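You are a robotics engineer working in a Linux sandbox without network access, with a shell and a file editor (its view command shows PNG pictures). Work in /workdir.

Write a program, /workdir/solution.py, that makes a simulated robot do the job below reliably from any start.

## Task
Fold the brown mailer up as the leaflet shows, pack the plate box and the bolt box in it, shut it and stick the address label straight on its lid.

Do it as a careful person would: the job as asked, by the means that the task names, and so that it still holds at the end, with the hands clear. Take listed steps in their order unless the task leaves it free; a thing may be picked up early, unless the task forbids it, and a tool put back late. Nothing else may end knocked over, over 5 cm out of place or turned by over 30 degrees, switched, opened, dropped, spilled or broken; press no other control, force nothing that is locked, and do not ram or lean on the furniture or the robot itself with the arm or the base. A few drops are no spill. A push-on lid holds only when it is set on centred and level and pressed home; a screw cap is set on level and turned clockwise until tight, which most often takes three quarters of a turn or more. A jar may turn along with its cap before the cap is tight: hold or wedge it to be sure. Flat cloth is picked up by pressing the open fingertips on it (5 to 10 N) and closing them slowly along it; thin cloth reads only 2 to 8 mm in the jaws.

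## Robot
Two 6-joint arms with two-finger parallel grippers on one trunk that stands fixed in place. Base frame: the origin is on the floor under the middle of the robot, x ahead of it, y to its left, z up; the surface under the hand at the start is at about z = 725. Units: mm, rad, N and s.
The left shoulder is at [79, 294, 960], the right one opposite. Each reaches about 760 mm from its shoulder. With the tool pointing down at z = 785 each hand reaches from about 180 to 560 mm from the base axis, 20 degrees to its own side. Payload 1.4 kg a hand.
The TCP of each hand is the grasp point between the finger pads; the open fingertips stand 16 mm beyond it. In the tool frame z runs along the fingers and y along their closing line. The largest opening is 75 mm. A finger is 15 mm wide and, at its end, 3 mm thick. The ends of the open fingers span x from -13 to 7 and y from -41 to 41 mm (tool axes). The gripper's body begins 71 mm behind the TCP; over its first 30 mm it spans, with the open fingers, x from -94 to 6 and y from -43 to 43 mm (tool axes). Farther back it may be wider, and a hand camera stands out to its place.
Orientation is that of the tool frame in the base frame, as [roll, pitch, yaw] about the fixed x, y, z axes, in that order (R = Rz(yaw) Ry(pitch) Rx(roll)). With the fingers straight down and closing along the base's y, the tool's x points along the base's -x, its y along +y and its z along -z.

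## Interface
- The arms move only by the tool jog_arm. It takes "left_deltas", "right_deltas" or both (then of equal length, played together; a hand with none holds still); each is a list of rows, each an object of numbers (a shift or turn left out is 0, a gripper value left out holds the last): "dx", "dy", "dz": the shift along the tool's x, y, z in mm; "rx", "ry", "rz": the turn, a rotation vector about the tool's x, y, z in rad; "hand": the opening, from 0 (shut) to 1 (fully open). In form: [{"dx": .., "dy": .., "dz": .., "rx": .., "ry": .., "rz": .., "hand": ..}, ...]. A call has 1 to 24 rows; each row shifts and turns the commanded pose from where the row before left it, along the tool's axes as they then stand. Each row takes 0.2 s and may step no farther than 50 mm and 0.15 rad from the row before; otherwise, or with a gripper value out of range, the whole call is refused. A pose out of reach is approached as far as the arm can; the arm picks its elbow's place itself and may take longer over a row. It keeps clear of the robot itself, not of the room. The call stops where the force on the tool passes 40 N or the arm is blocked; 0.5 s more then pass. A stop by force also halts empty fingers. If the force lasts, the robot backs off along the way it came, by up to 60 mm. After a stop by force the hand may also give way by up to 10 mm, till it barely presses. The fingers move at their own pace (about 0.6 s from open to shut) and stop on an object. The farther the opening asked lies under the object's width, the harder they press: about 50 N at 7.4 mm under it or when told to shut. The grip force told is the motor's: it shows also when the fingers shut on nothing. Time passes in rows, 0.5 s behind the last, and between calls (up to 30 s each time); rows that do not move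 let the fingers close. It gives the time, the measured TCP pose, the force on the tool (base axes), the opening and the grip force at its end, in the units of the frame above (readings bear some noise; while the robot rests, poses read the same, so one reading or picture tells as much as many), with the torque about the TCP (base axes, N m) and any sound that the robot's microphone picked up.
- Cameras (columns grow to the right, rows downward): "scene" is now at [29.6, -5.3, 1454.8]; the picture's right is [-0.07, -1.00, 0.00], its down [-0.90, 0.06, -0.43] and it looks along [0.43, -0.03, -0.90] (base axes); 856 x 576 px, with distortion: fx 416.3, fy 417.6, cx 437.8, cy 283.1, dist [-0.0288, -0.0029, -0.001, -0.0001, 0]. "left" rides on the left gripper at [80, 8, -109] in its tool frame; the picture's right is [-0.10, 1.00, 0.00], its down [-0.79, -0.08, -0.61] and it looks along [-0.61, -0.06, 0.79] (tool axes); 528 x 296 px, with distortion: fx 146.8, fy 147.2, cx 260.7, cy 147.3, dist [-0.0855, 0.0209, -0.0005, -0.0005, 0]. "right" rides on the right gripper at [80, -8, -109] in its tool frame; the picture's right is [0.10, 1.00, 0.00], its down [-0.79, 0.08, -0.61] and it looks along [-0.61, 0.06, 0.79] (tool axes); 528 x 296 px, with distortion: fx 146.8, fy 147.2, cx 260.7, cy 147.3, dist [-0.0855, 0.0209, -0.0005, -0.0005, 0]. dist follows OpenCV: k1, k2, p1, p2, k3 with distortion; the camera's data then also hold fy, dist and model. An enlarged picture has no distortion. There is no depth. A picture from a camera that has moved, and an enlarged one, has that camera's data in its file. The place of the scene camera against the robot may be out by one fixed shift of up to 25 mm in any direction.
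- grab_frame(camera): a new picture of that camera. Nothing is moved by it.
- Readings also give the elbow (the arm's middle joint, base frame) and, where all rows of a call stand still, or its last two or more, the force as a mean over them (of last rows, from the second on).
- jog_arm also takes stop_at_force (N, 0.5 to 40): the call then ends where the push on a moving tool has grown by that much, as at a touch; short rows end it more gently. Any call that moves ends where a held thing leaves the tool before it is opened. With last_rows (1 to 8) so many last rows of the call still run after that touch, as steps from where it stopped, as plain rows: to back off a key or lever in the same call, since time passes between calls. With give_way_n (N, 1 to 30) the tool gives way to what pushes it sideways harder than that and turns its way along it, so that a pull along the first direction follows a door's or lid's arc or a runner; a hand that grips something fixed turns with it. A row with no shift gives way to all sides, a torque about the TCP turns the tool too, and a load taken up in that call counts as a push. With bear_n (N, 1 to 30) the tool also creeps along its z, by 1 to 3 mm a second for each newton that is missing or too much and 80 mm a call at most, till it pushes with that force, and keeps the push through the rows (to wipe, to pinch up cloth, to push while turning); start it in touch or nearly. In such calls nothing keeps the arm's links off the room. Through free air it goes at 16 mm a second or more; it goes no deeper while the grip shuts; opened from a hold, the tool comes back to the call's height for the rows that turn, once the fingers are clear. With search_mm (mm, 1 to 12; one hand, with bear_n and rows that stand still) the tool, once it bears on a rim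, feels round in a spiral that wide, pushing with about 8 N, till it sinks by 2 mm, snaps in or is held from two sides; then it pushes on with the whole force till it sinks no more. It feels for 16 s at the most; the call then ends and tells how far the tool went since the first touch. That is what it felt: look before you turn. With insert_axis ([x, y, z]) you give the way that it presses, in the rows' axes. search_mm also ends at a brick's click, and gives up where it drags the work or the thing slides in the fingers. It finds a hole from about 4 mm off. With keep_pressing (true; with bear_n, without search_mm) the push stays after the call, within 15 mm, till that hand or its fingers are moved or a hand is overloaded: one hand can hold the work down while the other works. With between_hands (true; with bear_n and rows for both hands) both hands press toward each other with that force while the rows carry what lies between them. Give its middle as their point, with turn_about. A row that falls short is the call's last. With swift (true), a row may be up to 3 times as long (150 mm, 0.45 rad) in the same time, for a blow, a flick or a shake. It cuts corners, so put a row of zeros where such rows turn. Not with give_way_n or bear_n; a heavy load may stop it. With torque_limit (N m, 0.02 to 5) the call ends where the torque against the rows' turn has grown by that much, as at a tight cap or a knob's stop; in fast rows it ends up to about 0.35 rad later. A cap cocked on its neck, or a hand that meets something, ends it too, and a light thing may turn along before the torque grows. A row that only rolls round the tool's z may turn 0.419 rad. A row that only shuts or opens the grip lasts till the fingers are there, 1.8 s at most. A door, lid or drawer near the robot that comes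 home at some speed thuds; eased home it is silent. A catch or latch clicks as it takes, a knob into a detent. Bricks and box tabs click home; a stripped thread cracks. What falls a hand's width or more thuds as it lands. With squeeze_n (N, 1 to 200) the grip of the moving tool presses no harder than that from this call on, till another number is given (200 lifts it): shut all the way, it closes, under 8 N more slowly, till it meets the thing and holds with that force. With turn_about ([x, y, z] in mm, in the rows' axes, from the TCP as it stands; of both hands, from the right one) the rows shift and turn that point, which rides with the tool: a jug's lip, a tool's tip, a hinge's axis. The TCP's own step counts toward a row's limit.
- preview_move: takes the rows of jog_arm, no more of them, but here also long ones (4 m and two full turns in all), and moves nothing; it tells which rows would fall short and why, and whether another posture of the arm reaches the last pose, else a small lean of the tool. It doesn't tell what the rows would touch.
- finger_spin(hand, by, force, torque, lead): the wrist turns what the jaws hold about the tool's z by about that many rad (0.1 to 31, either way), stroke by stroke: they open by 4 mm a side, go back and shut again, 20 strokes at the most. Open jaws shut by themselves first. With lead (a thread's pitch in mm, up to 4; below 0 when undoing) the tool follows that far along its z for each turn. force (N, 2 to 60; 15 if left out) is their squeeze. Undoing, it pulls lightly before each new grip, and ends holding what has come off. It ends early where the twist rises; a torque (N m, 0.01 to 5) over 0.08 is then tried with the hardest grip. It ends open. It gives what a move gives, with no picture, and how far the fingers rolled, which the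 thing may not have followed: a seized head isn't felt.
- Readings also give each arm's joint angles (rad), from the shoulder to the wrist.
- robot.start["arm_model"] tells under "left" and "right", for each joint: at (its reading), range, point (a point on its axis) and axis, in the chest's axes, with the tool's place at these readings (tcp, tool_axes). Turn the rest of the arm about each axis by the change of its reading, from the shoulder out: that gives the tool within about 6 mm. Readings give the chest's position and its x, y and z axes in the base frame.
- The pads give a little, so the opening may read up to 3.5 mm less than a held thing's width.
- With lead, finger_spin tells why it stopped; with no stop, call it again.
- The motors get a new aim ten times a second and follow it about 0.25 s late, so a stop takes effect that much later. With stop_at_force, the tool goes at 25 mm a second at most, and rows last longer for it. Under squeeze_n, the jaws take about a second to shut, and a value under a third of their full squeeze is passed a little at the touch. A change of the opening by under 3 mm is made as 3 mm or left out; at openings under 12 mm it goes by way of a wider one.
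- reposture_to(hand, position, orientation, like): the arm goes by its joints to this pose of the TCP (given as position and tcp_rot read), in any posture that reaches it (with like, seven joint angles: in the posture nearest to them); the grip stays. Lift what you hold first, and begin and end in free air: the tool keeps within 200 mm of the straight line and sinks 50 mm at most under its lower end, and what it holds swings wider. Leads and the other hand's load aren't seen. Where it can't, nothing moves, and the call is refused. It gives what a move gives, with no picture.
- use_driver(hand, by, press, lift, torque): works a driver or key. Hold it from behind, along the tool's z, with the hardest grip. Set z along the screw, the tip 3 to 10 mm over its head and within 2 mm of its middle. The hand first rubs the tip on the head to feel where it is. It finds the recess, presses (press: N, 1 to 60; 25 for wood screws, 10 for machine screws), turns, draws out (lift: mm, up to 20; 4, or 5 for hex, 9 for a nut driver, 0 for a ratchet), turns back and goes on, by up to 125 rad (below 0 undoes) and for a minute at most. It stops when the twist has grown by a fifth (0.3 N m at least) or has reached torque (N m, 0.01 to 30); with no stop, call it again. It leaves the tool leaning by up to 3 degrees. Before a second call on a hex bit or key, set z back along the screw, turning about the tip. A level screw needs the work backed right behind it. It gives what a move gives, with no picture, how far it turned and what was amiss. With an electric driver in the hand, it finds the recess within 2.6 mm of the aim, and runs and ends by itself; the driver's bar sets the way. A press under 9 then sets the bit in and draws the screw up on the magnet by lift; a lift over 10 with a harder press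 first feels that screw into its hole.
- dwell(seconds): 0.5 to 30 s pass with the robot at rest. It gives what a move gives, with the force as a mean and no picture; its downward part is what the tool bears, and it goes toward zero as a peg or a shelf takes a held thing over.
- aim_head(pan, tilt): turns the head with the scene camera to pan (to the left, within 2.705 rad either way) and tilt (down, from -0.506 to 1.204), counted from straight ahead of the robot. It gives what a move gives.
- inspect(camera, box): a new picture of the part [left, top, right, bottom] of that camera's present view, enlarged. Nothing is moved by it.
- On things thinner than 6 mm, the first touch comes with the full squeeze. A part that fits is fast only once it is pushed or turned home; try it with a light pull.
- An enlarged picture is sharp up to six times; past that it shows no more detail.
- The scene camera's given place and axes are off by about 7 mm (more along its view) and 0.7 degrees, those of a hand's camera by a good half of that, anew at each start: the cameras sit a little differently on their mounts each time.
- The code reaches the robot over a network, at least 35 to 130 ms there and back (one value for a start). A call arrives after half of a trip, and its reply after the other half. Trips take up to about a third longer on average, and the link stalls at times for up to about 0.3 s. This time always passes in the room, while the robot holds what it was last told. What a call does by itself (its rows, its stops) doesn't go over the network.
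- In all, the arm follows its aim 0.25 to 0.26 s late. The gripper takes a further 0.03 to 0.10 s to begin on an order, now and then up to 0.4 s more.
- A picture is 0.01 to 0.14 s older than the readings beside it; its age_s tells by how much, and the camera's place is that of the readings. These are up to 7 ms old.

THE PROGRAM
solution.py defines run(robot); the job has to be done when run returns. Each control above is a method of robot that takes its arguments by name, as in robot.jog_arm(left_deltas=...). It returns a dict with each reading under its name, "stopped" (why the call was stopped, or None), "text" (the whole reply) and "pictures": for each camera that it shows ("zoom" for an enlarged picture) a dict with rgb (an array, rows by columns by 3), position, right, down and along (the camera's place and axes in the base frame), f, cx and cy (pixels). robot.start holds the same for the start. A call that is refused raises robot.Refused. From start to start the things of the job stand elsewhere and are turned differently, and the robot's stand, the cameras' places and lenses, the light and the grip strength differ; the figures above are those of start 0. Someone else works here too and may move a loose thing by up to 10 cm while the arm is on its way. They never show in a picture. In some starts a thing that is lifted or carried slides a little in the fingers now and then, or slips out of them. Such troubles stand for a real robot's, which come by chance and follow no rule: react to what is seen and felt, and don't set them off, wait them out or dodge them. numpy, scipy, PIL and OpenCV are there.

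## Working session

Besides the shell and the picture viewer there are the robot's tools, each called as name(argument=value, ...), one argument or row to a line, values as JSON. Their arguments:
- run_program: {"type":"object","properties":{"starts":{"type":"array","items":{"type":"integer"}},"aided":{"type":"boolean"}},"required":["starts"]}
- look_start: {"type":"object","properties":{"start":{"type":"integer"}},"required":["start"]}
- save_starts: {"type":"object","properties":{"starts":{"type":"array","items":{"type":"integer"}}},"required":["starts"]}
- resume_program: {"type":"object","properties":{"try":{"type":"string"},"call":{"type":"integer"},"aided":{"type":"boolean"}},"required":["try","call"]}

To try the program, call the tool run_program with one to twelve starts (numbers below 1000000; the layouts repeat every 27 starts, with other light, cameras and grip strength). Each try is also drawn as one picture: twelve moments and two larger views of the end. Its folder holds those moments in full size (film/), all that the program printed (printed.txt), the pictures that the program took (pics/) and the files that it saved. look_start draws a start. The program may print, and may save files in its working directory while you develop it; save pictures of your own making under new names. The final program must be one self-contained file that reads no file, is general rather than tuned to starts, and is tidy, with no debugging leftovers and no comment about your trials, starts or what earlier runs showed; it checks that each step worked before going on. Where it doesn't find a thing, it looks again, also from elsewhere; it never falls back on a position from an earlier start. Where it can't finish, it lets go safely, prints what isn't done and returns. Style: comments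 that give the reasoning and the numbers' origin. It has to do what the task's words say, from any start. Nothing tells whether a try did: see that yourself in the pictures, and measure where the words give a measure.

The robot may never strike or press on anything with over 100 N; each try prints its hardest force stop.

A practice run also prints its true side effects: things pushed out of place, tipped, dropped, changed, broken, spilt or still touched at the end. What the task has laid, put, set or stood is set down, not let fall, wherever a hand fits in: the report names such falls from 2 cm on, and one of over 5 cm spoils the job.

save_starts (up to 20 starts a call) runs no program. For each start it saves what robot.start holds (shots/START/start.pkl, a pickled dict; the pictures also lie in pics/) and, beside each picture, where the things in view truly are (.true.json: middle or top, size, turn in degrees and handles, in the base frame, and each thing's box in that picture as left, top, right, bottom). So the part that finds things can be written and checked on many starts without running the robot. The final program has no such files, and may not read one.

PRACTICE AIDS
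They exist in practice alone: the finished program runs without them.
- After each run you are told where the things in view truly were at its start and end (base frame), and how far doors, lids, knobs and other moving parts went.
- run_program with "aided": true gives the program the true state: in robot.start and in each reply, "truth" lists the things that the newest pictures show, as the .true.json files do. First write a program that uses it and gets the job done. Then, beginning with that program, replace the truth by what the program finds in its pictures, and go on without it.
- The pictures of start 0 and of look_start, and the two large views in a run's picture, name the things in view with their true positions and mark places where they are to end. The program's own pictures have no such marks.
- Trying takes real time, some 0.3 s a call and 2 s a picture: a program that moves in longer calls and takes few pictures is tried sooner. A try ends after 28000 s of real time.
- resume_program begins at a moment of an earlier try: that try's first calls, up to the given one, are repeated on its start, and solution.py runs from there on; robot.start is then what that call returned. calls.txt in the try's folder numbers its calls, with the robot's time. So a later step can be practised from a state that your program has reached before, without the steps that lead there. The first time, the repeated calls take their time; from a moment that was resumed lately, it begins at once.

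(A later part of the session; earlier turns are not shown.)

run_program(
  starts=[16],
  aided=true,
)

```text
start 16: the program ran to its end; ended at 4 s after 11 calls; force stops 0; side effects: none; picture: runs/003_start16/film.png
truly, at the start (base frame, mm): brown mailer middle [406.0, 136.0, 726.0], turned -72.0 degrees; plate box middle [373.0, 502.0, 735.0], turned 87.0 degrees; brown mailer inside top [410.0, 137.0, 728.0], turned -72.0 degrees; bolt box middle [476.0, 530.0, 734.0], turned 159.0 degrees; address label middle [416.0, -249.0, 800.0], turned -66.0 degrees; label feeder middle [458.0, -231.0, 762.0], turned -66.0 degrees; brown mailer left inner wall middle [342.0, 335.0, 726.0], turned to 0.0 degrees (shut 90.0, open 0.0); brown mailer left wall top middle [353.0, 302.0, 726.0], turned to 0.0 degrees (shut 90.0, open 0.0); brown mailer left outer wall middle [363.0, 269.0, 726.0], turned to 0.0 degrees (shut 90.0, open 0.0); brown mailer left front ear middle [278.0, 234.0, 726.0], turned to -0.0 degrees (shut 90.0, open 0.0); brown mailer left back ear middle [453.0, 290.0, 726.0], turned to 0.0 degrees (shut 90.0, open 0.0); brown mailer front wall middle [318.0, 107.0, 726.0], turned to 0.0 degrees (shut 90.0, open 0.0); brown mailer left lid wing middle [546.0, 307.0, 726.0], turned to 0.0 degrees (shut 90.0, open 0.0); brown mailer back wall middle [495.0, 164.0, 726.0], turned to -0.0 degrees (shut 90.0, open 0.0); brown mailer right inner wall middle [470.0, -64.0, 726.0], turned to 0.0 degrees (shut 90.0, open 0.0); brown mailer lid middle [582.0, 192.0, 726.0], turned to -0.0 degrees (shut 90.0, open 0.0)
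truly, at the end (base frame, mm): brown mailer middle [406.0, 136.0, 726.0], turned -72.0 degrees; plate box middle [373.0, 502.0, 735.0], turned 87.0 degrees; brown mailer inside top [410.0, 137.0, 728.0], turned -72.0 degrees; bolt box middle [476.0, 530.0, 734.0], turned 159.0 degrees; address label middle [416.0, -249.0, 800.0], turned -66.0 degrees; label feeder middle [458.0, -231.0, 762.0], turned -66.0 degrees; brown mailer left inner wall middle [342.0, 335.0, 726.0], turned to 0.0 degrees (shut 90.0, open 0.0); brown mailer left wall top middle [353.0, 302.0, 726.0], turned to 0.0 degrees (shut 90.0, open 0.0); brown mailer left outer wall middle [363.0, 269.0, 726.0], turned to 0.0 degrees (shut 90.0, open 0.0); brown mailer left front ear middle [278.0, 234.0, 726.0], turned to -0.0 degrees (shut 90.0, open 0.0); brown mailer left back ear middle [453.0, 290.0, 726.0], turned to 0.0 degrees (shut 90.0, open 0.0); brown mailer front wall middle [318.0, 107.0, 726.0], turned to 0.0 degrees (shut 90.0, open 0.0); brown mailer left lid wing middle [546.0, 307.0, 726.0], turned to 0.0 degrees (shut 90.0, open 0.0); brown mailer back wall middle [495.0, 164.0, 726.0], turned to -0.0 degrees (shut 90.0, open 0.0); brown mailer right inner wall middle [470.0, -64.0, 726.0], turned to 0.0 degrees (shut 90.0, open 0.0); brown mailer lid middle [582.0, 192.0, 726.0], turned to -0.0 degrees (shut 90.0, open 0.0)
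truly, parts that move: brown mailer left inner wall turns from 90 (shut) to 0 (open) degrees: 0 at the start, 0 to 0 on the way, 0 at the end; brown mailer left wall top turns from 90 (shut) to 0 (open) degrees: 0 at the start, 0 to 0 on the way, 0 at the end; brown mailer left outer wall turns from 90 (shut) to 0 (open) degrees: 0 at the start, 0 to 0 on the way, 0 at the end; brown mailer left front ear turns from 90 (shut) to 0 (open) degrees: -0 at the start, -0 to -0 on the way, -0 at the end; brown mailer left back ear turns from 90 (shut) to 0 (open) degrees: 0 at the start, 0 to 0 on the way, 0 at the end; brown mailer front wall turns from 90 (shut) to 0 (open) degrees: 0 at the start, 0 to 0 on the way, 0 at the end; brown mailer left lid wing turns from 90 (shut) to 0 (open) degrees: 0 at the start, 0 to 0 on the way, 0 at the end; brown mailer back wall turns from 90 (shut) to 0 (open) degrees: -0 at the start, -0 to -0 on the way, -0 at the end
0]}], 'pictures': {}}
time_s: 2.9
left_position: [317.7, 315.5, 1027.1]
left_tcp_rot: [-3.137, 0.005, 3.135]
left_ft_force: [-0.6, 0.0, -0.5]
left_mean force: [-0.59, -0.24, -0.38]
left_wrist_torque: [0.03, 0.0, 0.03]
left_gripper_width: 75.1
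left_gripper_force: 0.1
left_joint angles: [-0.054, 0.126, 0.0, 1.503, 1.508, 1.566, -0.061]
left_elbow: [113.0, 303.1, 1222.0]
right_position: [312.6, -360.9, 965.9]
right_tcp_rot: [-3.129, -0.005, 3.138]
right_ft_force: [0.4, -0.5, -0.1]
right_mean force: [0.11, -0.09, 0.19]
right_wrist_torque: [0.02, -0.01, 0.01]
right_gripper_width: 75.1
right_gripper_force: 0.0
right_joint angles: [-0.195, 0.12, 0.0, 1.756, 1.269, 1.583, -0.192]
right_elbow: [111.0, -309.9, 1222.0]
chest position: [0.0, 0.2, 960.0]
chest axes: [[1.0, 0.0, 0.0], [0.0, 1.0, 0.0], [0.0, 0.0, 1.0]]
head pan, tilt: [0.166, 1.031]
dict_keys(['stopped', 'text', 'time_s', 'left_position', 'left_tcp_rot', 'left_ft_force', 'left_mean force', 'left_wrist_torque', 'left_gripper_width', 'left_gripper_force', 'left_joint angles', 'left_elbow', 'right_position', 'right_tcp_rot', 'right_ft_force', 'right_mean force', 'right_wrist_torque', 'right_gripper_width', 'right_gripper_force', 'right_joint angles', 'right_elbow', 'chest position', 'chest axes', 'head pan, tilt', 'truth', 'pictures']) dict_keys([])
time_s: 4.1
left_position: [317.7, 315.5, 1027.1]
left_tcp_rot: [-3.137, 0.005, 3.135]
left_ft_force: [0.1, 0.7, -1.2]
left_wrist_torque: [-0.01, -0.04, 0.04]
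left_gripper_width: 75.1
left_gripper_force: 0.1
left_joint angles: [-0.054, 0.126, 0.0, 1.503, 1.508, 1.566, -0.061]
left_elbow: [113.0, 303.1, 1222.0]
right_position: [312.6, -360.9, 965.8]
right_tcp_rot: [-3.129, -0.005, 3.138]
right_ft_force: [-0.5, -0.1, 0.0]
right_wrist_torque: [-0.05, 0.02, 0.02]
right_gripper_width: 75.1
right_gripper_force: 0.1
right_joint angles: [-0.195, 0.12, 0.0, 1.756, 1.269, 1.583, -0.192]
right_elbow: [111.0, -309.9, 1222.0]
chest position: [0.0, 0.2, 960.0]
chest axes: [[1.0, 0.0, 0.0], [0.0, 1.0, 0.0], [0.0, 0.0, 1.0]]
head pan, tilt: [0.0, 1.0]
dict_keys(['stopped', 'text', 'time_s', 'left_position', 'left_tcp_rot', 'left_ft_force', 'left_wrist_torque', 'left_gripper_width', 'left_gripper_force', 'left_joint angles', 'left_elbow', 'right_position', 'right_tcp_rot', 'right_ft_force', 'right_wrist_torque', 'right_gripper_width', 'right_gripper_force', 'right_joint angles', 'right_elbow', 'chest position', 'chest axes', 'head pan, tilt', 'truth', 'pictures']) dict_keys([])
```

```bash
cd /workdir/runs/003_start16; ls -R . | head -50; cat calls.txt; python3 - <<'E'
L=open('printed.txt').read().split('\n')
import json
for t in json.loads(L[0]): print(t)
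for l in L[1:]:
    if not l.startswith(('left_','right_','chest')): print(l[:700])
E
```

```text
.:
blank.png
calls.txt
film
film.png
label.png
leaf.png
leaf1.png
leaf2.png
leaf3.png
leaf4.png
pics
printed.txt
solution.py

./film:
00_0s.png
01_0s.png
02_0s.png
03_0s.png
04_0s.png
05_0s.png
06_4s.png
07_4s.png
08_4s.png
09_4s.png
10_4s.png
11_4s.png

./pics:
000_left.json
000_left.png
000_right.json
000_right.png
000_scene.json
000_scene.png
001_zoom.json
001_zoom.png
002_zoom.json
002_zoom.png
003_zoom.json
003_zoom.png
004_zoom.json
004_zoom.png
005_zoom.json
005_zoom.png
006_zoom.json
006_zoom.png
007_zoom.json
007_zoom.png
1 0.1 s inspect
2 0.2 s inspect
3 0.3 s inspect
4 0.5 s inspect
5 0.6 s inspect
6 0.8 s inspect
7 0.9 s inspect
8 1.7 s jog_arm
9 1.8 s preview_move
10 2.9 s dwell
11 4.1 s aim_head
{'name': 'brown mailer', 'centre': [406.0, 136.0, 726.0], 'size': [216.0, 123.0, 3.0], 'yaw': -72.0, 'tilt': 0, 'foot_top_z': [725.0, 728.0]}
{'name': 'plate box', 'centre': [373.0, 502.0, 735.0], 'size': [125.0, 46.0, 20.0], 'yaw': 87.0, 'tilt': 0, 'foot_top_z': [725.0, 745.0]}
{'name': 'brown mailer inside', 'top': [410.0, 137.0, 728.0], 'size': [172.0, 96.0], 'yaw': -72.0}
{'name': 'bolt box', 'centre': [476.0, 530.0, 734.0], 'size': [95.0, 50.0, 19.0], 'yaw': 159.0, 'tilt': 0, 'foot_top_z': [725.0, 744.0]}
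{'name': 'address label', 'centre': [416.0, -249.0, 800.0], 'size': [90.0, 75.0, 0.0], 'yaw': -66.0, 'tilt': 0, 'foot_top_z': [800.0, 801.0]}
{'name': 'label feeder', 'centre': [458.0, -231.0, 762.0], 'size': [120.0, 118.0, 75.0], 'yaw': -66.0, 'tilt': 0, 'foot_top_z': [725.0, 800.0]}
{'name': 'brown mailer left inner wall', 'centre': [342.0, 335.0, 726.0], 'handles': [[335.0, 357.0, 726.0]], 'moves': 'turns', 'axis': [0.95, 0.3, 0.0], 'pivot': [352.0, 305.0, 726.0], 'now': 0.0, 'shut_open': [90.0, 0.0]}
{'name': 'brown mailer left wall top', 'centre': [353.0, 302.0, 726.0], 'moves': 'turns', 'axis': [0.95, 0.3, 0.0], 'pivot': [354.0, 299.0, 726.0], 'now': 0.0, 'shut_open': [90.0, 0.0]}
{'name': 'brown mailer left outer wall', 'centre': [363.0, 269.0, 726.0], 'moves': 'turns', 'axis': [0.95, 0.3, 0.0], 'pivot': [373.0, 239.0, 726.0], 'now': 0.0, 'shut_open': [90.0, 0.0]}
{'name': 'brown mailer left front ear', 'centre': [278.0, 234.0, 726.0], 'handles': [[275.0, 256.0, 726.0]], 'moves': 'turns', 'axis': [0.95, 0.3, 0.0], 'pivot': [285.0, 207.0, 726.0], 'now': -0.0, 'shut_open': [90.0, 0.0]}
{'name': 'brown mailer left back ear', 'centre': [453.0, 290.0, 726.0], 'handles': [[443.0, 309.0, 726.0]], 'moves': 'turns', 'axis': [0.95, 0.3, 0.0], 'pivot': [463.0, 264.0, 726.0], 'now': 0.0, 'shut_open': [90.0, 0.0]}
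{'name': 'brown mailer front wall', 'centre': [318.0, 107.0, 726.0], 'moves': 'turns', 'axis': [-0.3, 0.95, 0.0], 'pivot': [347.0, 117.0, 726.0], 'now': 0.0, 'shut_open': [90.0, 0.0]}
{'name': 'brown mailer left lid wing', 'centre': [546.0, 307.0, 726.0], 'handles': [[551.0, 332.0, 726.0]], 'moves': 'turns', 'axis': [0.95, 0.3, 0.0], 'pivot': [551.0, 284.0, 726.0], 'now': 0.0, 'shut_open': [90.0, 0.0]}
{'name': 'brown mailer back wall', 'centre': [495.0, 164.0, 726.0], 'moves': 'turns', 'axis': [0.3, -0.95, 0.0], 'pivot': [465.0, 154.0, 726.0], 'now': -0.0, 'shut_open': [90.0, 0.0]}
{'name': 'brown mailer right inner wall', 'centre': [470.0, -64.0, 726.0], 'handles': [[477.0, -86.0, 726.0]], 'moves': 'turns', 'axis': [-0.95, -0.3, 0.0], 'pivot': [460.0, -34.0, 726.0], 'now': 0.0, 'shut_open': [90.0, 0.0]}
{'name': 'brown mailer lid', 'centre': [582.0, 192.0, 726.0], 'moves': 'turns', 'axis': [0.3, -0.95, 0.0], 'pivot': [525.0, 173.0, 726.0], 'now': -0.0, 'shut_open': [90.0, 0.0]}
5.70 times; it has an f, cx and cy of its own
{'position': array([  37.5,   14. , 1462.1]), 'right': array([ 0.1656, -0.9862,  0.    ]), 'down': array([-0.8465, -0.1421, -0.513 ]), 'along': array([ 0.5059,  0.0849, -0.8584]), 'f': 2353.0, 'cx': -562.4, 'cy': 160.5, 'age_s': 0.123} (575, 856, 3) dict_keys(['zoom'])
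time_s: 1.7
left joints allow a turn about the tool's z of: [2.094, -2.269]
head pan, tilt: [0.166, 1.031]
dict_keys(['stopped', 'text', 'time_s', 'left_position', 'left_tcp_rot', 'left_ft_force', 'left_wrist_torque', 'left_gripper_width', 'left_gripper_force', 'left_joint angles', 'left_elbow', 'right_position', 'right_tcp_rot', 'right_ft_force', 'right_wrist_torque', 'right_gripper_width', 'right_gripper_force', 'right_joint angles', 'right_elbow', "left joints allow a turn about the tool's z of", 'chest position', 'chest axes', 'head pan, tilt', 'truth', 'pictures']) dict_keys([])
{'stopped': None, 'text': 'left hand would fall short: row 2 (row 2: joint 4 at its end (1 is at the shoulder); short by 421.0 mm and 0.0 rad; no clear posture reaches the last pose from here)', 'left hand would fall short': 'row 2 (row 2: joint 4 at its end (1 is at the shoulder); short by 421.0 mm and 0.0 rad; no clear posture reaches the last pose from here)', 'truth': [{'name': 'brown mailer', 'centre': [406.0, 136.0, 726.0], 'size': [216.0, 123.0, 3.0], 'yaw': -72.0, 'tilt': 0, 'foot_top_z': [725.0, 728.0]}, {'name': 'plate box', 'centre': [373.0, 502.0, 735.0], 'size': [125.0, 46.0, 20.0], 'yaw': 87.0, 'tilt': 0, 'foot_top_z': [725.0, 745.0]}, {'name': 'brown mailer inside', 'top': [41
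time_s: 2.9
head pan, tilt: [0.166, 1.031]
dict_keys(['stopped', 'text', 'time_s', 'left_position', 'left_tcp_rot', 'left_ft_force', 'left_mean force', 'left_wrist_torque', 'left_gripper_width', 'left_gripper_force', 'left_joint angles', 'left_elbow', 'right_position', 'right_tcp_rot', 'right_ft_force', 'right_mean force', 'right_wrist_torque', 'right_gripper_width', 'right_gripper_force', 'right_joint angles', 'right_elbow', 'chest position', 'chest axes', 'head pan, tilt', 'truth', 'pictures']) dict_keys([])
time_s: 4.1
head pan, tilt: [0.0, 1.0]
dict_keys(['stopped', 'text', 'time_s', 'left_position', 'left_tcp_rot', 'left_ft_force', 'left_wrist_torque', 'left_gripper_width', 'left_gripper_force', 'left_joint angles', 'left_elbow', 'right_position', 'right_tcp_rot', 'right_ft_force', 'right_wrist_torque', 'right_gripper_width', 'right_gripper_force', 'right_joint angles', 'right_elbow', 'chest position', 'chest axes', 'head pan, tilt', 'truth', 'pictures']) dict_keys([])
```

View /workdir/runs/003_start16/leaf.png

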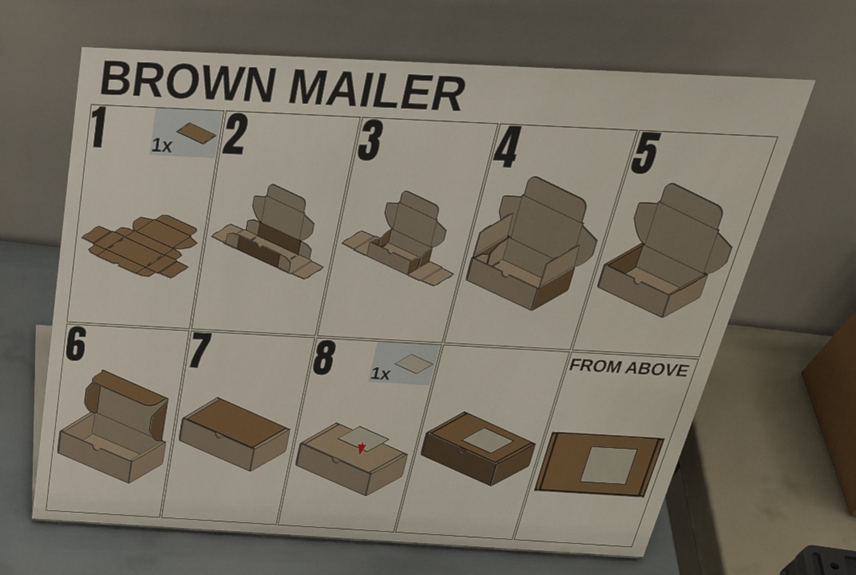

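View /workdir/runs/003_start16/blank.png

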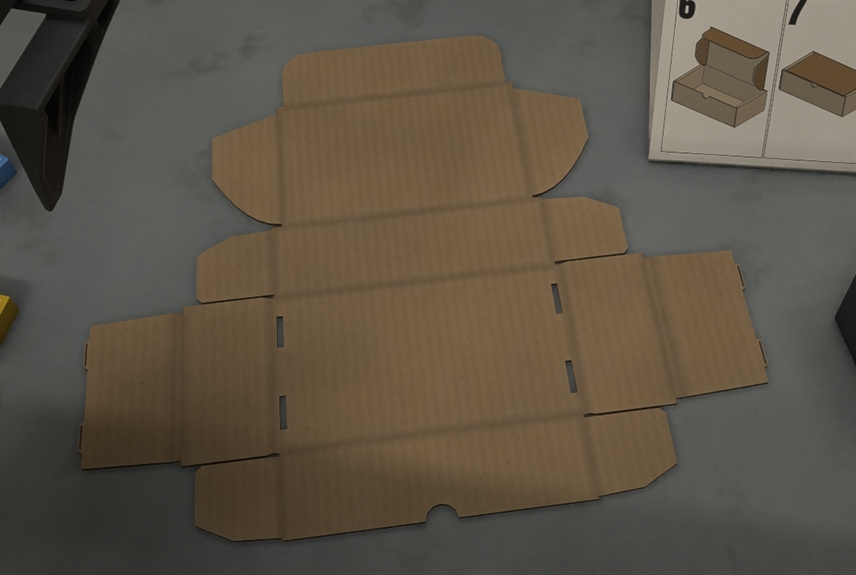

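View /workdir/runs/003_start16/film.png

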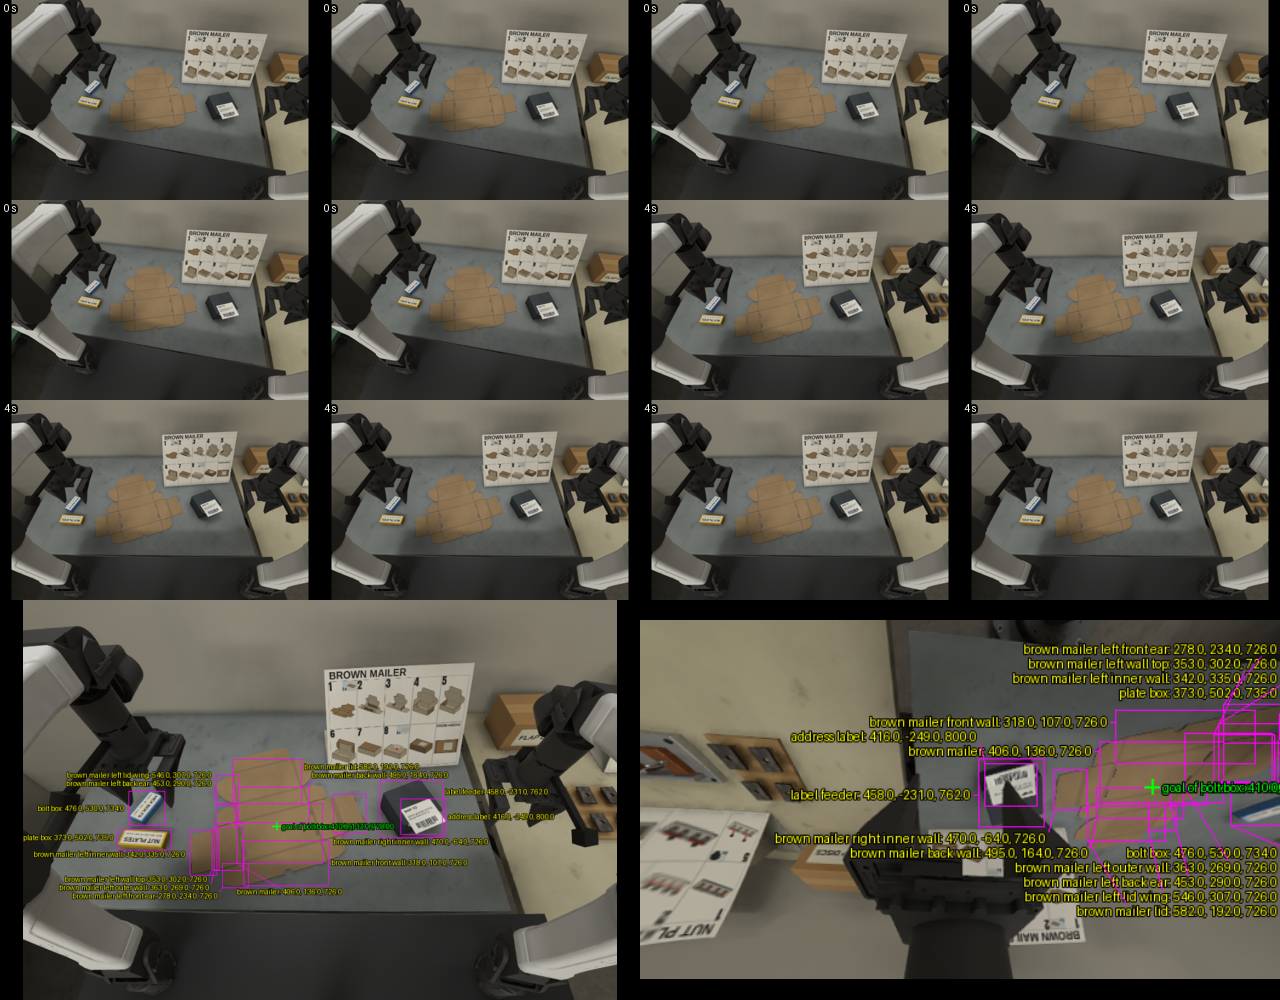

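```bash
cd /workdir/runs/003_start16; python3 -c "
import cv2,numpy as np
ims=[cv2.imread(f'leaf{i}.png') for i in (1,2,3,4)]
m=np.vstack([np.hstack(ims[:2]),np.hstack(ims[2:])])
cv2.imwrite('/workdir/tmp/a.png',np.clip(m*1.5,0,255).astype('uint8'))
"
```

```text
(no output)
```

View /workdir/tmp/a.png

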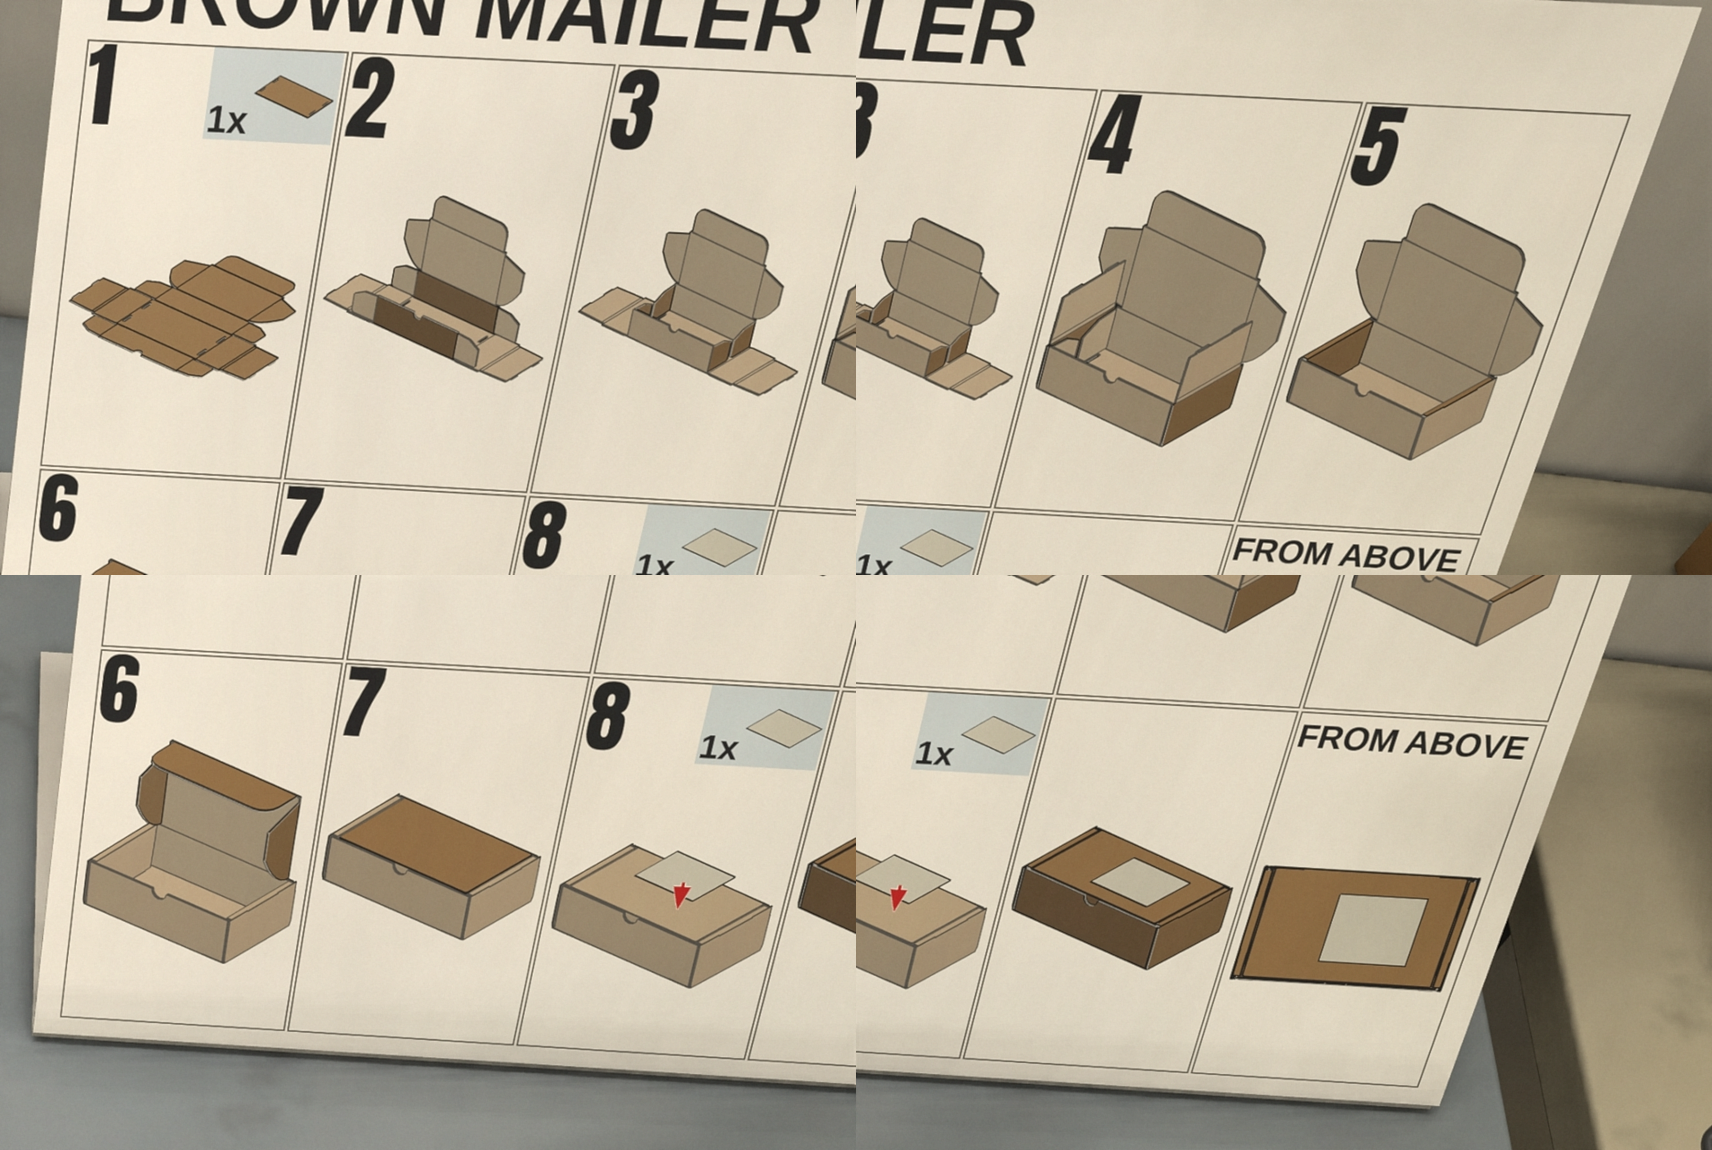

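View /workdir/runs/003_start16/label.png

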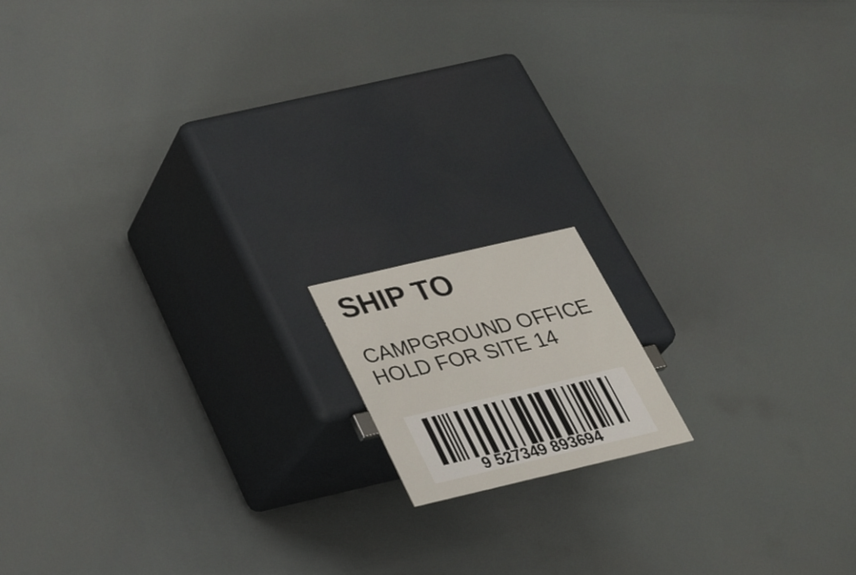

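```bash
cd /workdir
cat > solution.py <<'E'
import numpy as np, cv2, json, os, pickle
from scipy.spatial.transform import Rotation as Ro
def pose(r,h): return np.array(r[h+'_position']), Ro.from_euler('xyz',r[h+'_tcp_rot']).as_matrix()
def run(robot):
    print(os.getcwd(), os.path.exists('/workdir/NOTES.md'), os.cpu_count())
    def sv(n,r,c='zoom'):
        cv2.imwrite(n+'.png',r['pictures'][c]['rgb'][:,:,::-1])
    r=robot.start
    p,R=pose(r,'left')
    def go(rows,**k):
        nonlocal p,R
        r=robot.jog_arm(left_deltas=rows,**k)
        for w in rows:
            p=p+R@np.array([w.get(a,0) for a in('dx','dy','dz')]); R=R@Ro.from_rotvec([w.get(a,0) for a in('rx','ry','rz')]).as_matrix()
        q,Q=pose(r,'left')
        print(r['time_s'],'cmd',p.round(1),'err',(q-p).round(1),np.degrees(Ro.from_matrix(Q@R.T).as_rotvec()).round(1),'F',r['left_ft_force'],r['stopped'])
        return r
    for i in range(3): go([{'dx':0}])
    for i in range(6): go([{'dx':-2}])
    for i in range(6): go([{'dx':2}])
    go([{'dx':-30}]*3); go([{'dx':0}]); go([{'dy':-30}]*6);go([{'dx':0}]); go([{'dz':30}]*3); go([{'dx':0}]); go([{'dz':-30}]*2); go([{'dz':30}]*2)
    r=go([{'hand':0}])
    sv('h0',robot.grab_frame(camera='left'),'left')
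    sv('h1',robot.inspect(camera='left',box=[200,100,330,200]))
    r=go([{'hand':1}])
    sv('h2',robot.grab_frame(camera='left'),'left')
    r=go([{'dz':-30}]*2)
    # show gripper from the side
    r=go([{'rx':0.13}]*12)
    print(r['text'])
    r=robot.grab_frame(camera='scene'); sv('s1',r,'scene')
    r=go([{'rz':0.13}]*12)
    print(r['text'])
    r=robot.grab_frame(camera='scene'); sv('s2',r,'scene')
E
```

```text
(no output)
```

run_program(
  starts=[16],
)

```text
start 16: the program ran to its end; ended at 30 s after 33 calls; force stops 0; side effects: none; picture: runs/004_start16/film.png
truly, at the start (base frame, mm): brown mailer middle [406.0, 136.0, 726.0], turned -72.0 degrees; plate box middle [373.0, 502.0, 735.0], turned 87.0 degrees; brown mailer inside top [410.0, 137.0, 728.0], turned -72.0 degrees; bolt box middle [476.0, 530.0, 734.0], turned 159.0 degrees; address label middle [416.0, -249.0, 800.0], turned -66.0 degrees; label feeder middle [458.0, -231.0, 762.0], turned -66.0 degrees; brown mailer left inner wall middle [342.0, 335.0, 726.0], turned to 0.0 degrees (shut 90.0, open 0.0); brown mailer left wall top middle [353.0, 302.0, 726.0], turned to 0.0 degrees (shut 90.0, open 0.0); brown mailer left outer wall middle [363.0, 269.0, 726.0], turned to 0.0 degrees (shut 90.0, open 0.0); brown mailer left front ear middle [278.0, 234.0, 726.0], turned to -0.0 degrees (shut 90.0, open 0.0); brown mailer left back ear middle [453.0, 290.0, 726.0], turned to 0.0 degrees (shut 90.0, open 0.0); brown mailer front wall middle [318.0, 107.0, 726.0], turned to 0.0 degrees (shut 90.0, open 0.0); brown mailer left lid wing middle [546.0, 307.0, 726.0], turned to 0.0 degrees (shut 90.0, open 0.0); brown mailer back wall middle [495.0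, 164.0, 726.0], turned to -0.0 degrees (shut 90.0, open 0.0); brown mailer right inner wall middle [470.0, -64.0, 726.0], turned to 0.0 degrees (shut 90.0, open 0.0); brown mailer lid middle [582.0, 192.0, 726.0], turned to -0.0 degrees (shut 90.0, open 0.0)
truly, at the end (base frame, mm): brown mailer middle [406.0, 136.0, 726.0], turned -72.0 degrees; plate box middle [373.0, 502.0, 735.0], turned 87.0 degrees; brown mailer inside top [410.0, 137.0, 728.0], turned -72.0 degrees; bolt box middle [476.0, 530.0, 734.0], turned 159.0 degrees; address label middle [416.0, -249.0, 800.0], turned -66.0 degrees; brown mailer left outer wall middle [363.0, 269.0, 726.0], turned to 0.0 degrees (shut 90.0, open 0.0); brown mailer left front ear middle [278.0, 234.0, 726.0], turned to -0.0 degrees (shut 90.0, open 0.0); brown mailer left wall top middle [353.0, 302.0, 726.0], turned to 0.0 degrees (shut 90.0, open 0.0); brown mailer front wall middle [318.0, 107.0, 726.0], turned to 0.0 degrees (shut 90.0, open 0.0); label feeder middle [458.0, -231.0, 762.0], turned -66.0 degrees; brown mailer left back ear middle [453.0, 290.0, 726.0], turned to 0.0 degrees (shut 90.0, open 0.0); brown mailer back wall middle [495.0, 164.0, 726.0], turned to -0.0 degrees (shut 90.0, open 0.0); brown mailer left inner wall middle [342.0, 335.0, 726.0], turned to 0.0 degrees (shut 90.0, open 0.0); brown mailer left lid wing middle [546.0, 307.0, 726.0], turned to 0.0 degrees (shut 90.0, open 0.0); brown mailer lid middle [582.0, 192.0, 726.0], turned to -0.0 degrees (shut 90.0, open 0.0); brown mailer right outer wall middle [449.0, 2.0, 726.0], turned to 0.0 degrees (shut 90.0, open 0.0)
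truly, parts that move: brown mailer left inner wall turns from 90 (shut) to 0 (open) degrees: 0 at the start, 0 to 0 on the way, 0 at the end; brown mailer left wall top turns from 90 (shut) to 0 (open) degrees: 0 at the start, 0 to 0 on the way, 0 at the end; brown mailer left outer wall turns from 90 (shut) to 0 (open) degrees: 0 at the start, 0 to 0 on the way, 0 at the end; brown mailer left front ear turns from 90 (shut) to 0 (open) degrees: -0 at the start, -0 to -0 on the way, -0 at the end; brown mailer left back ear turns from 90 (shut) to 0 (open) degrees: 0 at the start, 0 to 0 on the way, 0 at the end; brown mailer front wall turns from 90 (shut) to 0 (open) degrees: 0 at the start, 0 to 0 on the way, 0 at the end; brown mailer left lid wing turns from 90 (shut) to 0 (open) degrees: 0 at the start, 0 to 0 on the way, 0 at the end; brown mailer back wall turns from 90 (shut) to 0 (open) degrees: -0 at the start, -0 to -0 on the way, -0 at the end
-1.3, 0.1, 0.6] None
20.1 cmd [407.3 134.7 934.3] err [-37.8  69.1  -0.2] [-0.4 -0.9 -0. ] F [0.2, 0.3, 0.8] None
21.3 cmd [407.3 134.7 934.3] err [-37.9  69.6  -2.6] [-0.3 -0.9 -0. ] F [-0.1, 0.1, 0.9] None
23.1 cmd [407.3 134.7 934.3] err [-38.4  69.9  -3.2] [-0.2 -0.8 -0.1] F [0.6, -0.2, 1.0] None
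24.2 cmd [407.  135.  994.3] err [-40.2  70.4  -7.6] [-0.1 -0.1 -0. ] F [-1.4, -0.5, -0.9] None
27.1 cmd [407.  135.  994.3] err [-40.3  68.1  -5.6] [15.6 -0.9  0.5] F [-2.3, -1.1, 0.1] None
time_s: 27.1
left_position: [366.7, 203.1, 988.7]
left_tcp_rot: [-1.85, 0.018, 3.14]
left_ft_force: [-2.3, -1.1, 0.1]
left_wrist_torque: [-0.03, 0.03, 0.0]
left_gripper_width: 74.4
left_gripper_force: 0.1
left_joint angles: [-0.178, 0.546, 0.0, 1.616, 1.524, 0.328, -0.588]
left_elbow: [215.1, 328.0, 1186.1]
left hand out of reach, approached as far as the arm can: row 11 (row 11: joint 4 at its end (1 is at the shoulder); short by 1.0 mm and 0.122 rad)
right_position: [312.5, -361.0, 965.8]
right_tcp_rot: [-3.129, -0.005, 3.138]
right_ft_force: [0.0, 0.1, 0.1]
right_wrist_torque: [-0.02, -0.01, -0.01]
right_gripper_width: 75.1
right_gripper_force: 0.1
right_joint angles: [-0.195, 0.12, 0.0, 1.756, 1.269, 1.583, -0.192]
right_elbow: [111.0, -309.9, 1222.0]
left joints allow a turn about the tool's z of: [0.698, -2.793]
chest position: [0.0, 0.2, 960.0]
chest axes: [[1.0, 0.0, 0.0], [0.0, 1.0, 0.0], [0.0, 0.0, 1.0]]
head pan, tilt: [0.166, 1.031]
30.2 cmd [407.  135.  994.3] err [-38.3  66.4  -6.8] [15.3  3.2  1.5] F [0.7, 0.1, -0.4] None
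time_s: 30.2
left_position: [368.7, 201.4, 987.5]
left_tcp_rot: [-2.923, 1.29, 1.81]
left_ft_force: [0.7, 0.1, -0.4]
left_wrist_torque: [-0.05, 0.03, 0.04]
left_gripper_width: 74.4
left_gripper_force: 0.0
left_joint angles: [-0.159, 0.33, 0.0, 1.759, 1.532, 0.311, -2.009]
left_elbow: [163.9, 316.9, 1210.1]
left hand out of reach, approached as far as the arm can: row 12 (row 12: joint 4 at its end (1 is at the shoulder); short by 2.0 mm and 0.07 rad)
right_position: [312.5, -360.9, 965.8]
right_tcp_rot: [-3.129, -0.005, 3.138]
right_ft_force: [0.4, 0.3, -0.3]
right_wrist_torque: [-0.02, 0.03, 0.01]
right_gripper_width: 75.1
right_gripper_force: 0.0
right_joint angles: [-0.195, 0.12, 0.0, 1.756, 1.269, 1.583, -0.192]
right_elbow: [111.0, -309.9, 1222.0]
left joints allow a turn about the tool's z of: [0.0, -4.189]
chest position: [0.0, 0.2, 960.0]
chest axes: [[1.0, 0.0, 0.0], [0.0, 1.0, 0.0], [0.0, 0.0, 1.0]]
head pan, tilt: [0.166, 1.031]
```

```bash
cd /workdir/runs/004_start16; head -23 printed.txt; python3 -c "
import cv2,numpy as np
g=lambda n:cv2.imread(n+'.png')
print(g('h1').shape)
a=np.hstack([g('h0'),g('h2'),g('h1')[:296,:528]])
b=np.hstack([g('s1'),g('s2')])
a=cv2.copyMakeBorder(a,0,0,0,b.shape[1]-a.shape[1],0)
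cv2.imwrite('/workdir/tmp/a.png',np.clip(np.vstack([a,b])*1.6,0,255).astype('uint8'))
"
```

```text
/workdir/runs/004_start16 True 2
0.8 cmd [ 318.1  315.7 1023.1] err [ 0.  -0.1  0. ] [0. 0. 0.] F [0.0, -1.2, -0.5] None
1.6 cmd [ 318.1  315.7 1023.1] err [ 0.  -0.1  0. ] [0. 0. 0.] F [-0.2, -0.5, 0.3] None
2.4 cmd [ 318.1  315.7 1023.1] err [ 0.  -0.1  0. ] [0. 0. 0.] F [-0.2, -0.8, 0.9] None
3.2 cmd [ 320.1  315.7 1023.1] err [-1.  0. -0.] [0. 0. 0.] F [-0.7, 0.2, -1.0] None
4.0 cmd [ 322.1  315.7 1023.1] err [-0.8 -0.5 -0.1] [-0.  -0.1 -0.1] F [-1.4, -1.1, -0.3] None
4.8 cmd [ 324.1  315.7 1023.1] err [-0.6  0.  -0.4] [-0.  -0.1 -0. ] F [-1.4, 0.6, -0.5] None
5.6 cmd [ 326.1  315.6 1023.1] err [-0.6 -0.2 -0.6] [-0.  -0.2 -0. ] F [-0.6, -0.1, 0.9] None
6.4 cmd [ 328.1  315.6 1023.1] err [-1.1  0.1  0.4] [-0.  -0.2 -0. ] F [-1.0, -0.1, -0.8] None
7.2 cmd [ 330.1  315.6 1023.1] err [-0.4 -0.   0.2] [-0.  -0.2 -0. ] F [-1.0, -0.7, -1.1] None
8.0 cmd [ 328.1  315.6 1023.1] err [1.6 0.2 0.3] [-0.  -0.3 -0. ] F [1.1, -0.6, 0.5] None
8.8 cmd [ 326.1  315.6 1023.1] err [ 1.8  0.4 -0.7] [-0.1  0.   0.1] F [0.9, -0.5, 0.5] None
9.7 cmd [ 324.1  315.7 1023.1] err [ 1.3  0.3 -0.4] [-0.1  0.1  0.1] F [1.4, 0.5, 0.7] None
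10.4 cmd [ 322.1  315.7 1023.1] err [ 0.3  0.  -0.8] [0.  0.2 0.1] F [1.4, -0.2, -0.4] None
11.2 cmd [ 320.1  315.7 1023.1] err [ 0.6 -0.5 -0.5] [-0.1  0.2 -0.1] F [2.2, 0.4, 0.7] None
12.1 cmd [ 318.1  315.7 1023.1] err [ 0.4  0.1 -1. ] [-0.1  0.3 -0.1] F [1.8, 0.4, 0.7] None
13.1 cmd [ 408.1  315.1 1023.5] err [-40.1   0.5  -1.2] [-0.1 -0.7 -0.1] F [-1.0, 0.9, -1.4] None
13.8 cmd [ 408.1  315.1 1023.5] err [-39.8   0.4  -1.8] [-0.1 -0.7 -0.1] F [-1.4, 0.1, -0.6] None
15.2 cmd [ 406.9  135.1 1024.3] err [-39.2  70.2  -4.5] [-0.5 -1.1 -0.1] F [-1.5, 0.8, 0.2] None
16.1 cmd [ 406.9  135.1 1024.3] err [-39.4  69.8  -4.4] [-0.5 -1.  -0.1] F [0.1, 0.6, 0.0] None
17.3 cmd [407.3 134.7 934.3] err [-37.6  68.6  -0.3] [-0.5 -0.9 -0.1] F [1.3, -0.2, 0.4] None
18.1 cmd [407.3 134.7 934.3] err [-37.6  69.6  -0.8] [-0.5 -0.9 -0. ] F [-0.2, -0.5, 0.0] None
19.1 cmd [407.  135.  994.3] err [-39.   69.8  -6.3] [-0.2 -0.3 -0. ] F [-1.3, 0.1, 0.6] None
(296, 528, 3)
```

View /workdir/tmp/a.png

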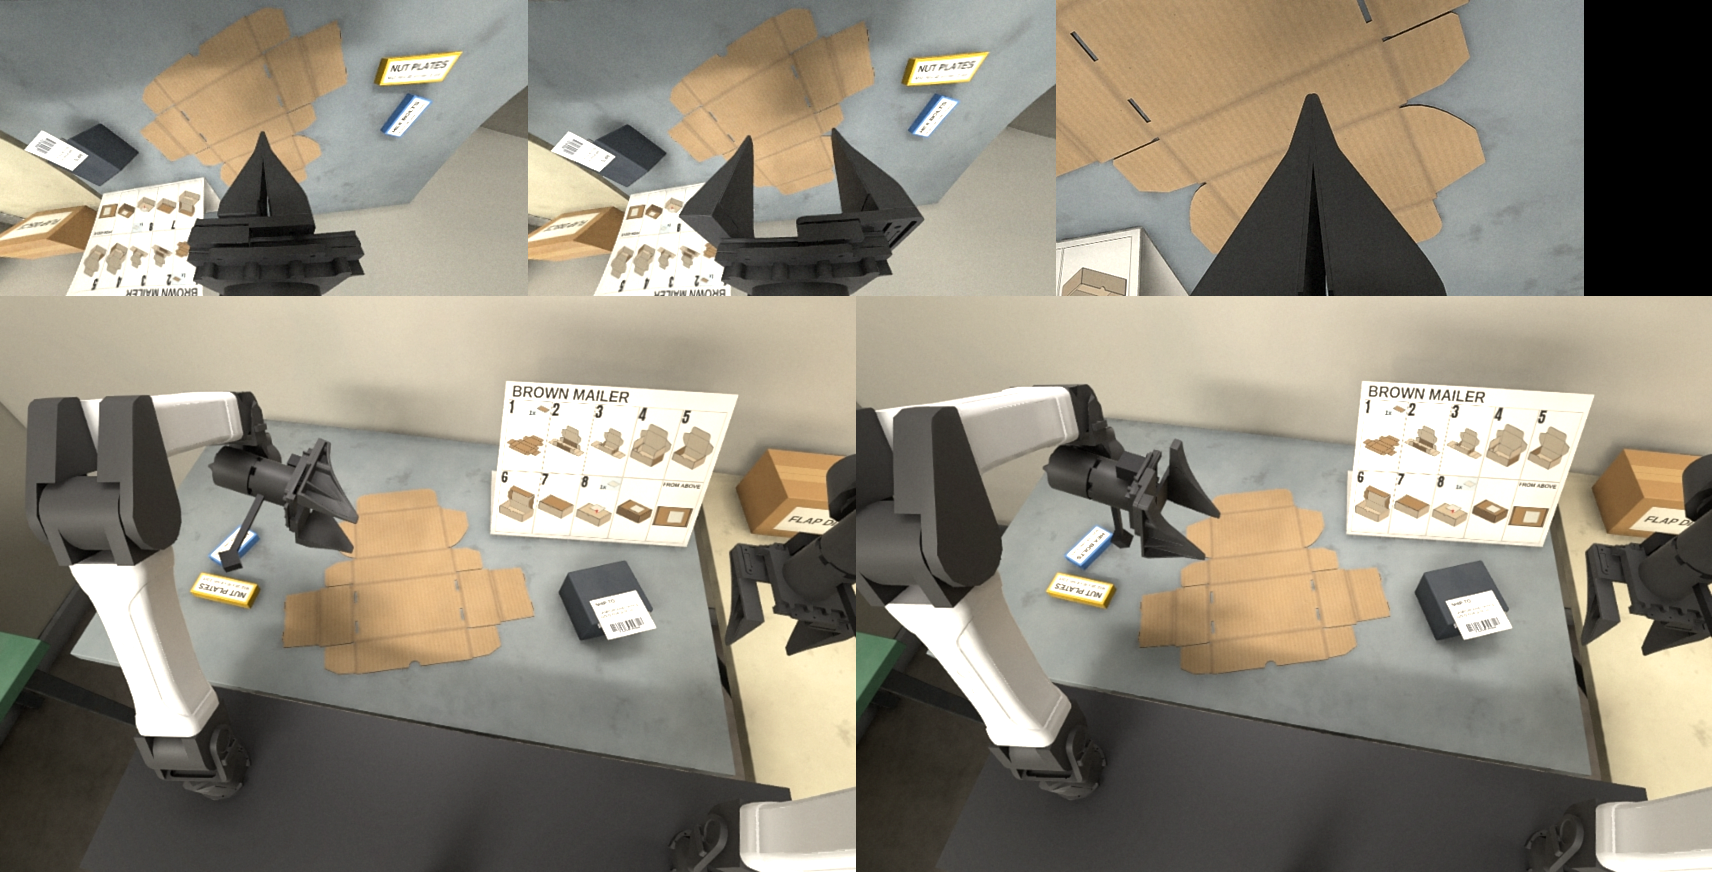

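```bash
cd /workdir; cat > solution.py <<'E'
import numpy as np, cv2, json, os, pickle
from scipy.spatial.transform import Rotation as Ro
def pose(r,h): return np.array(r[h+'_position']), Ro.from_euler('xyz',r[h+'_tcp_rot']).as_matrix()
def run(robot):
    r=robot.start
    p,R=pose(r,'left')
    def go(rows,**k):
        nonlocal p,R
        t0=robot.grab if 0 else None
        r=robot.jog_arm(left_deltas=rows,**k)
        for w in rows:
            p=p+R@np.array([w.get(a,0) for a in('dx','dy','dz')]); R=R@Ro.from_rotvec([w.get(a,0) for a in('rx','ry','rz')]).as_matrix()
        q,Q=pose(r,'left')
        print(r['time_s'],rows[0],len(rows),'cmd',p.round(1),'err',(q-p).round(1),np.degrees(Ro.from_matrix(Q@R.T).as_rotvec()).round(1),'F',r['left_ft_force'],r['stopped'],[l for l in r['text'].split('\n') if not l.startswith(('left_','right_','chest','time','head','left joints'))])
        return r
    go([{'dx':-30}]*3); go([{'dx':0}]); go([{'dy':-30}]*6);go([{'dx':0}]); 
    go([{'dy':30}]*6); go([{'dx':30}]*3)
    go([{'dx':-10}]*9); go([{'dy':-10}]*18); go([{'dy':20}]*9);go([{'dy':-45}]*4);go([{'dy':45}]*4)
    go([{'dz':45}]*4); go([{'dz':-45}]*4)
    for i in range(8): go([{'dy':-20}])
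    for i in range(4): go([{'dy':40}])
E
```

```text
(no output)
```

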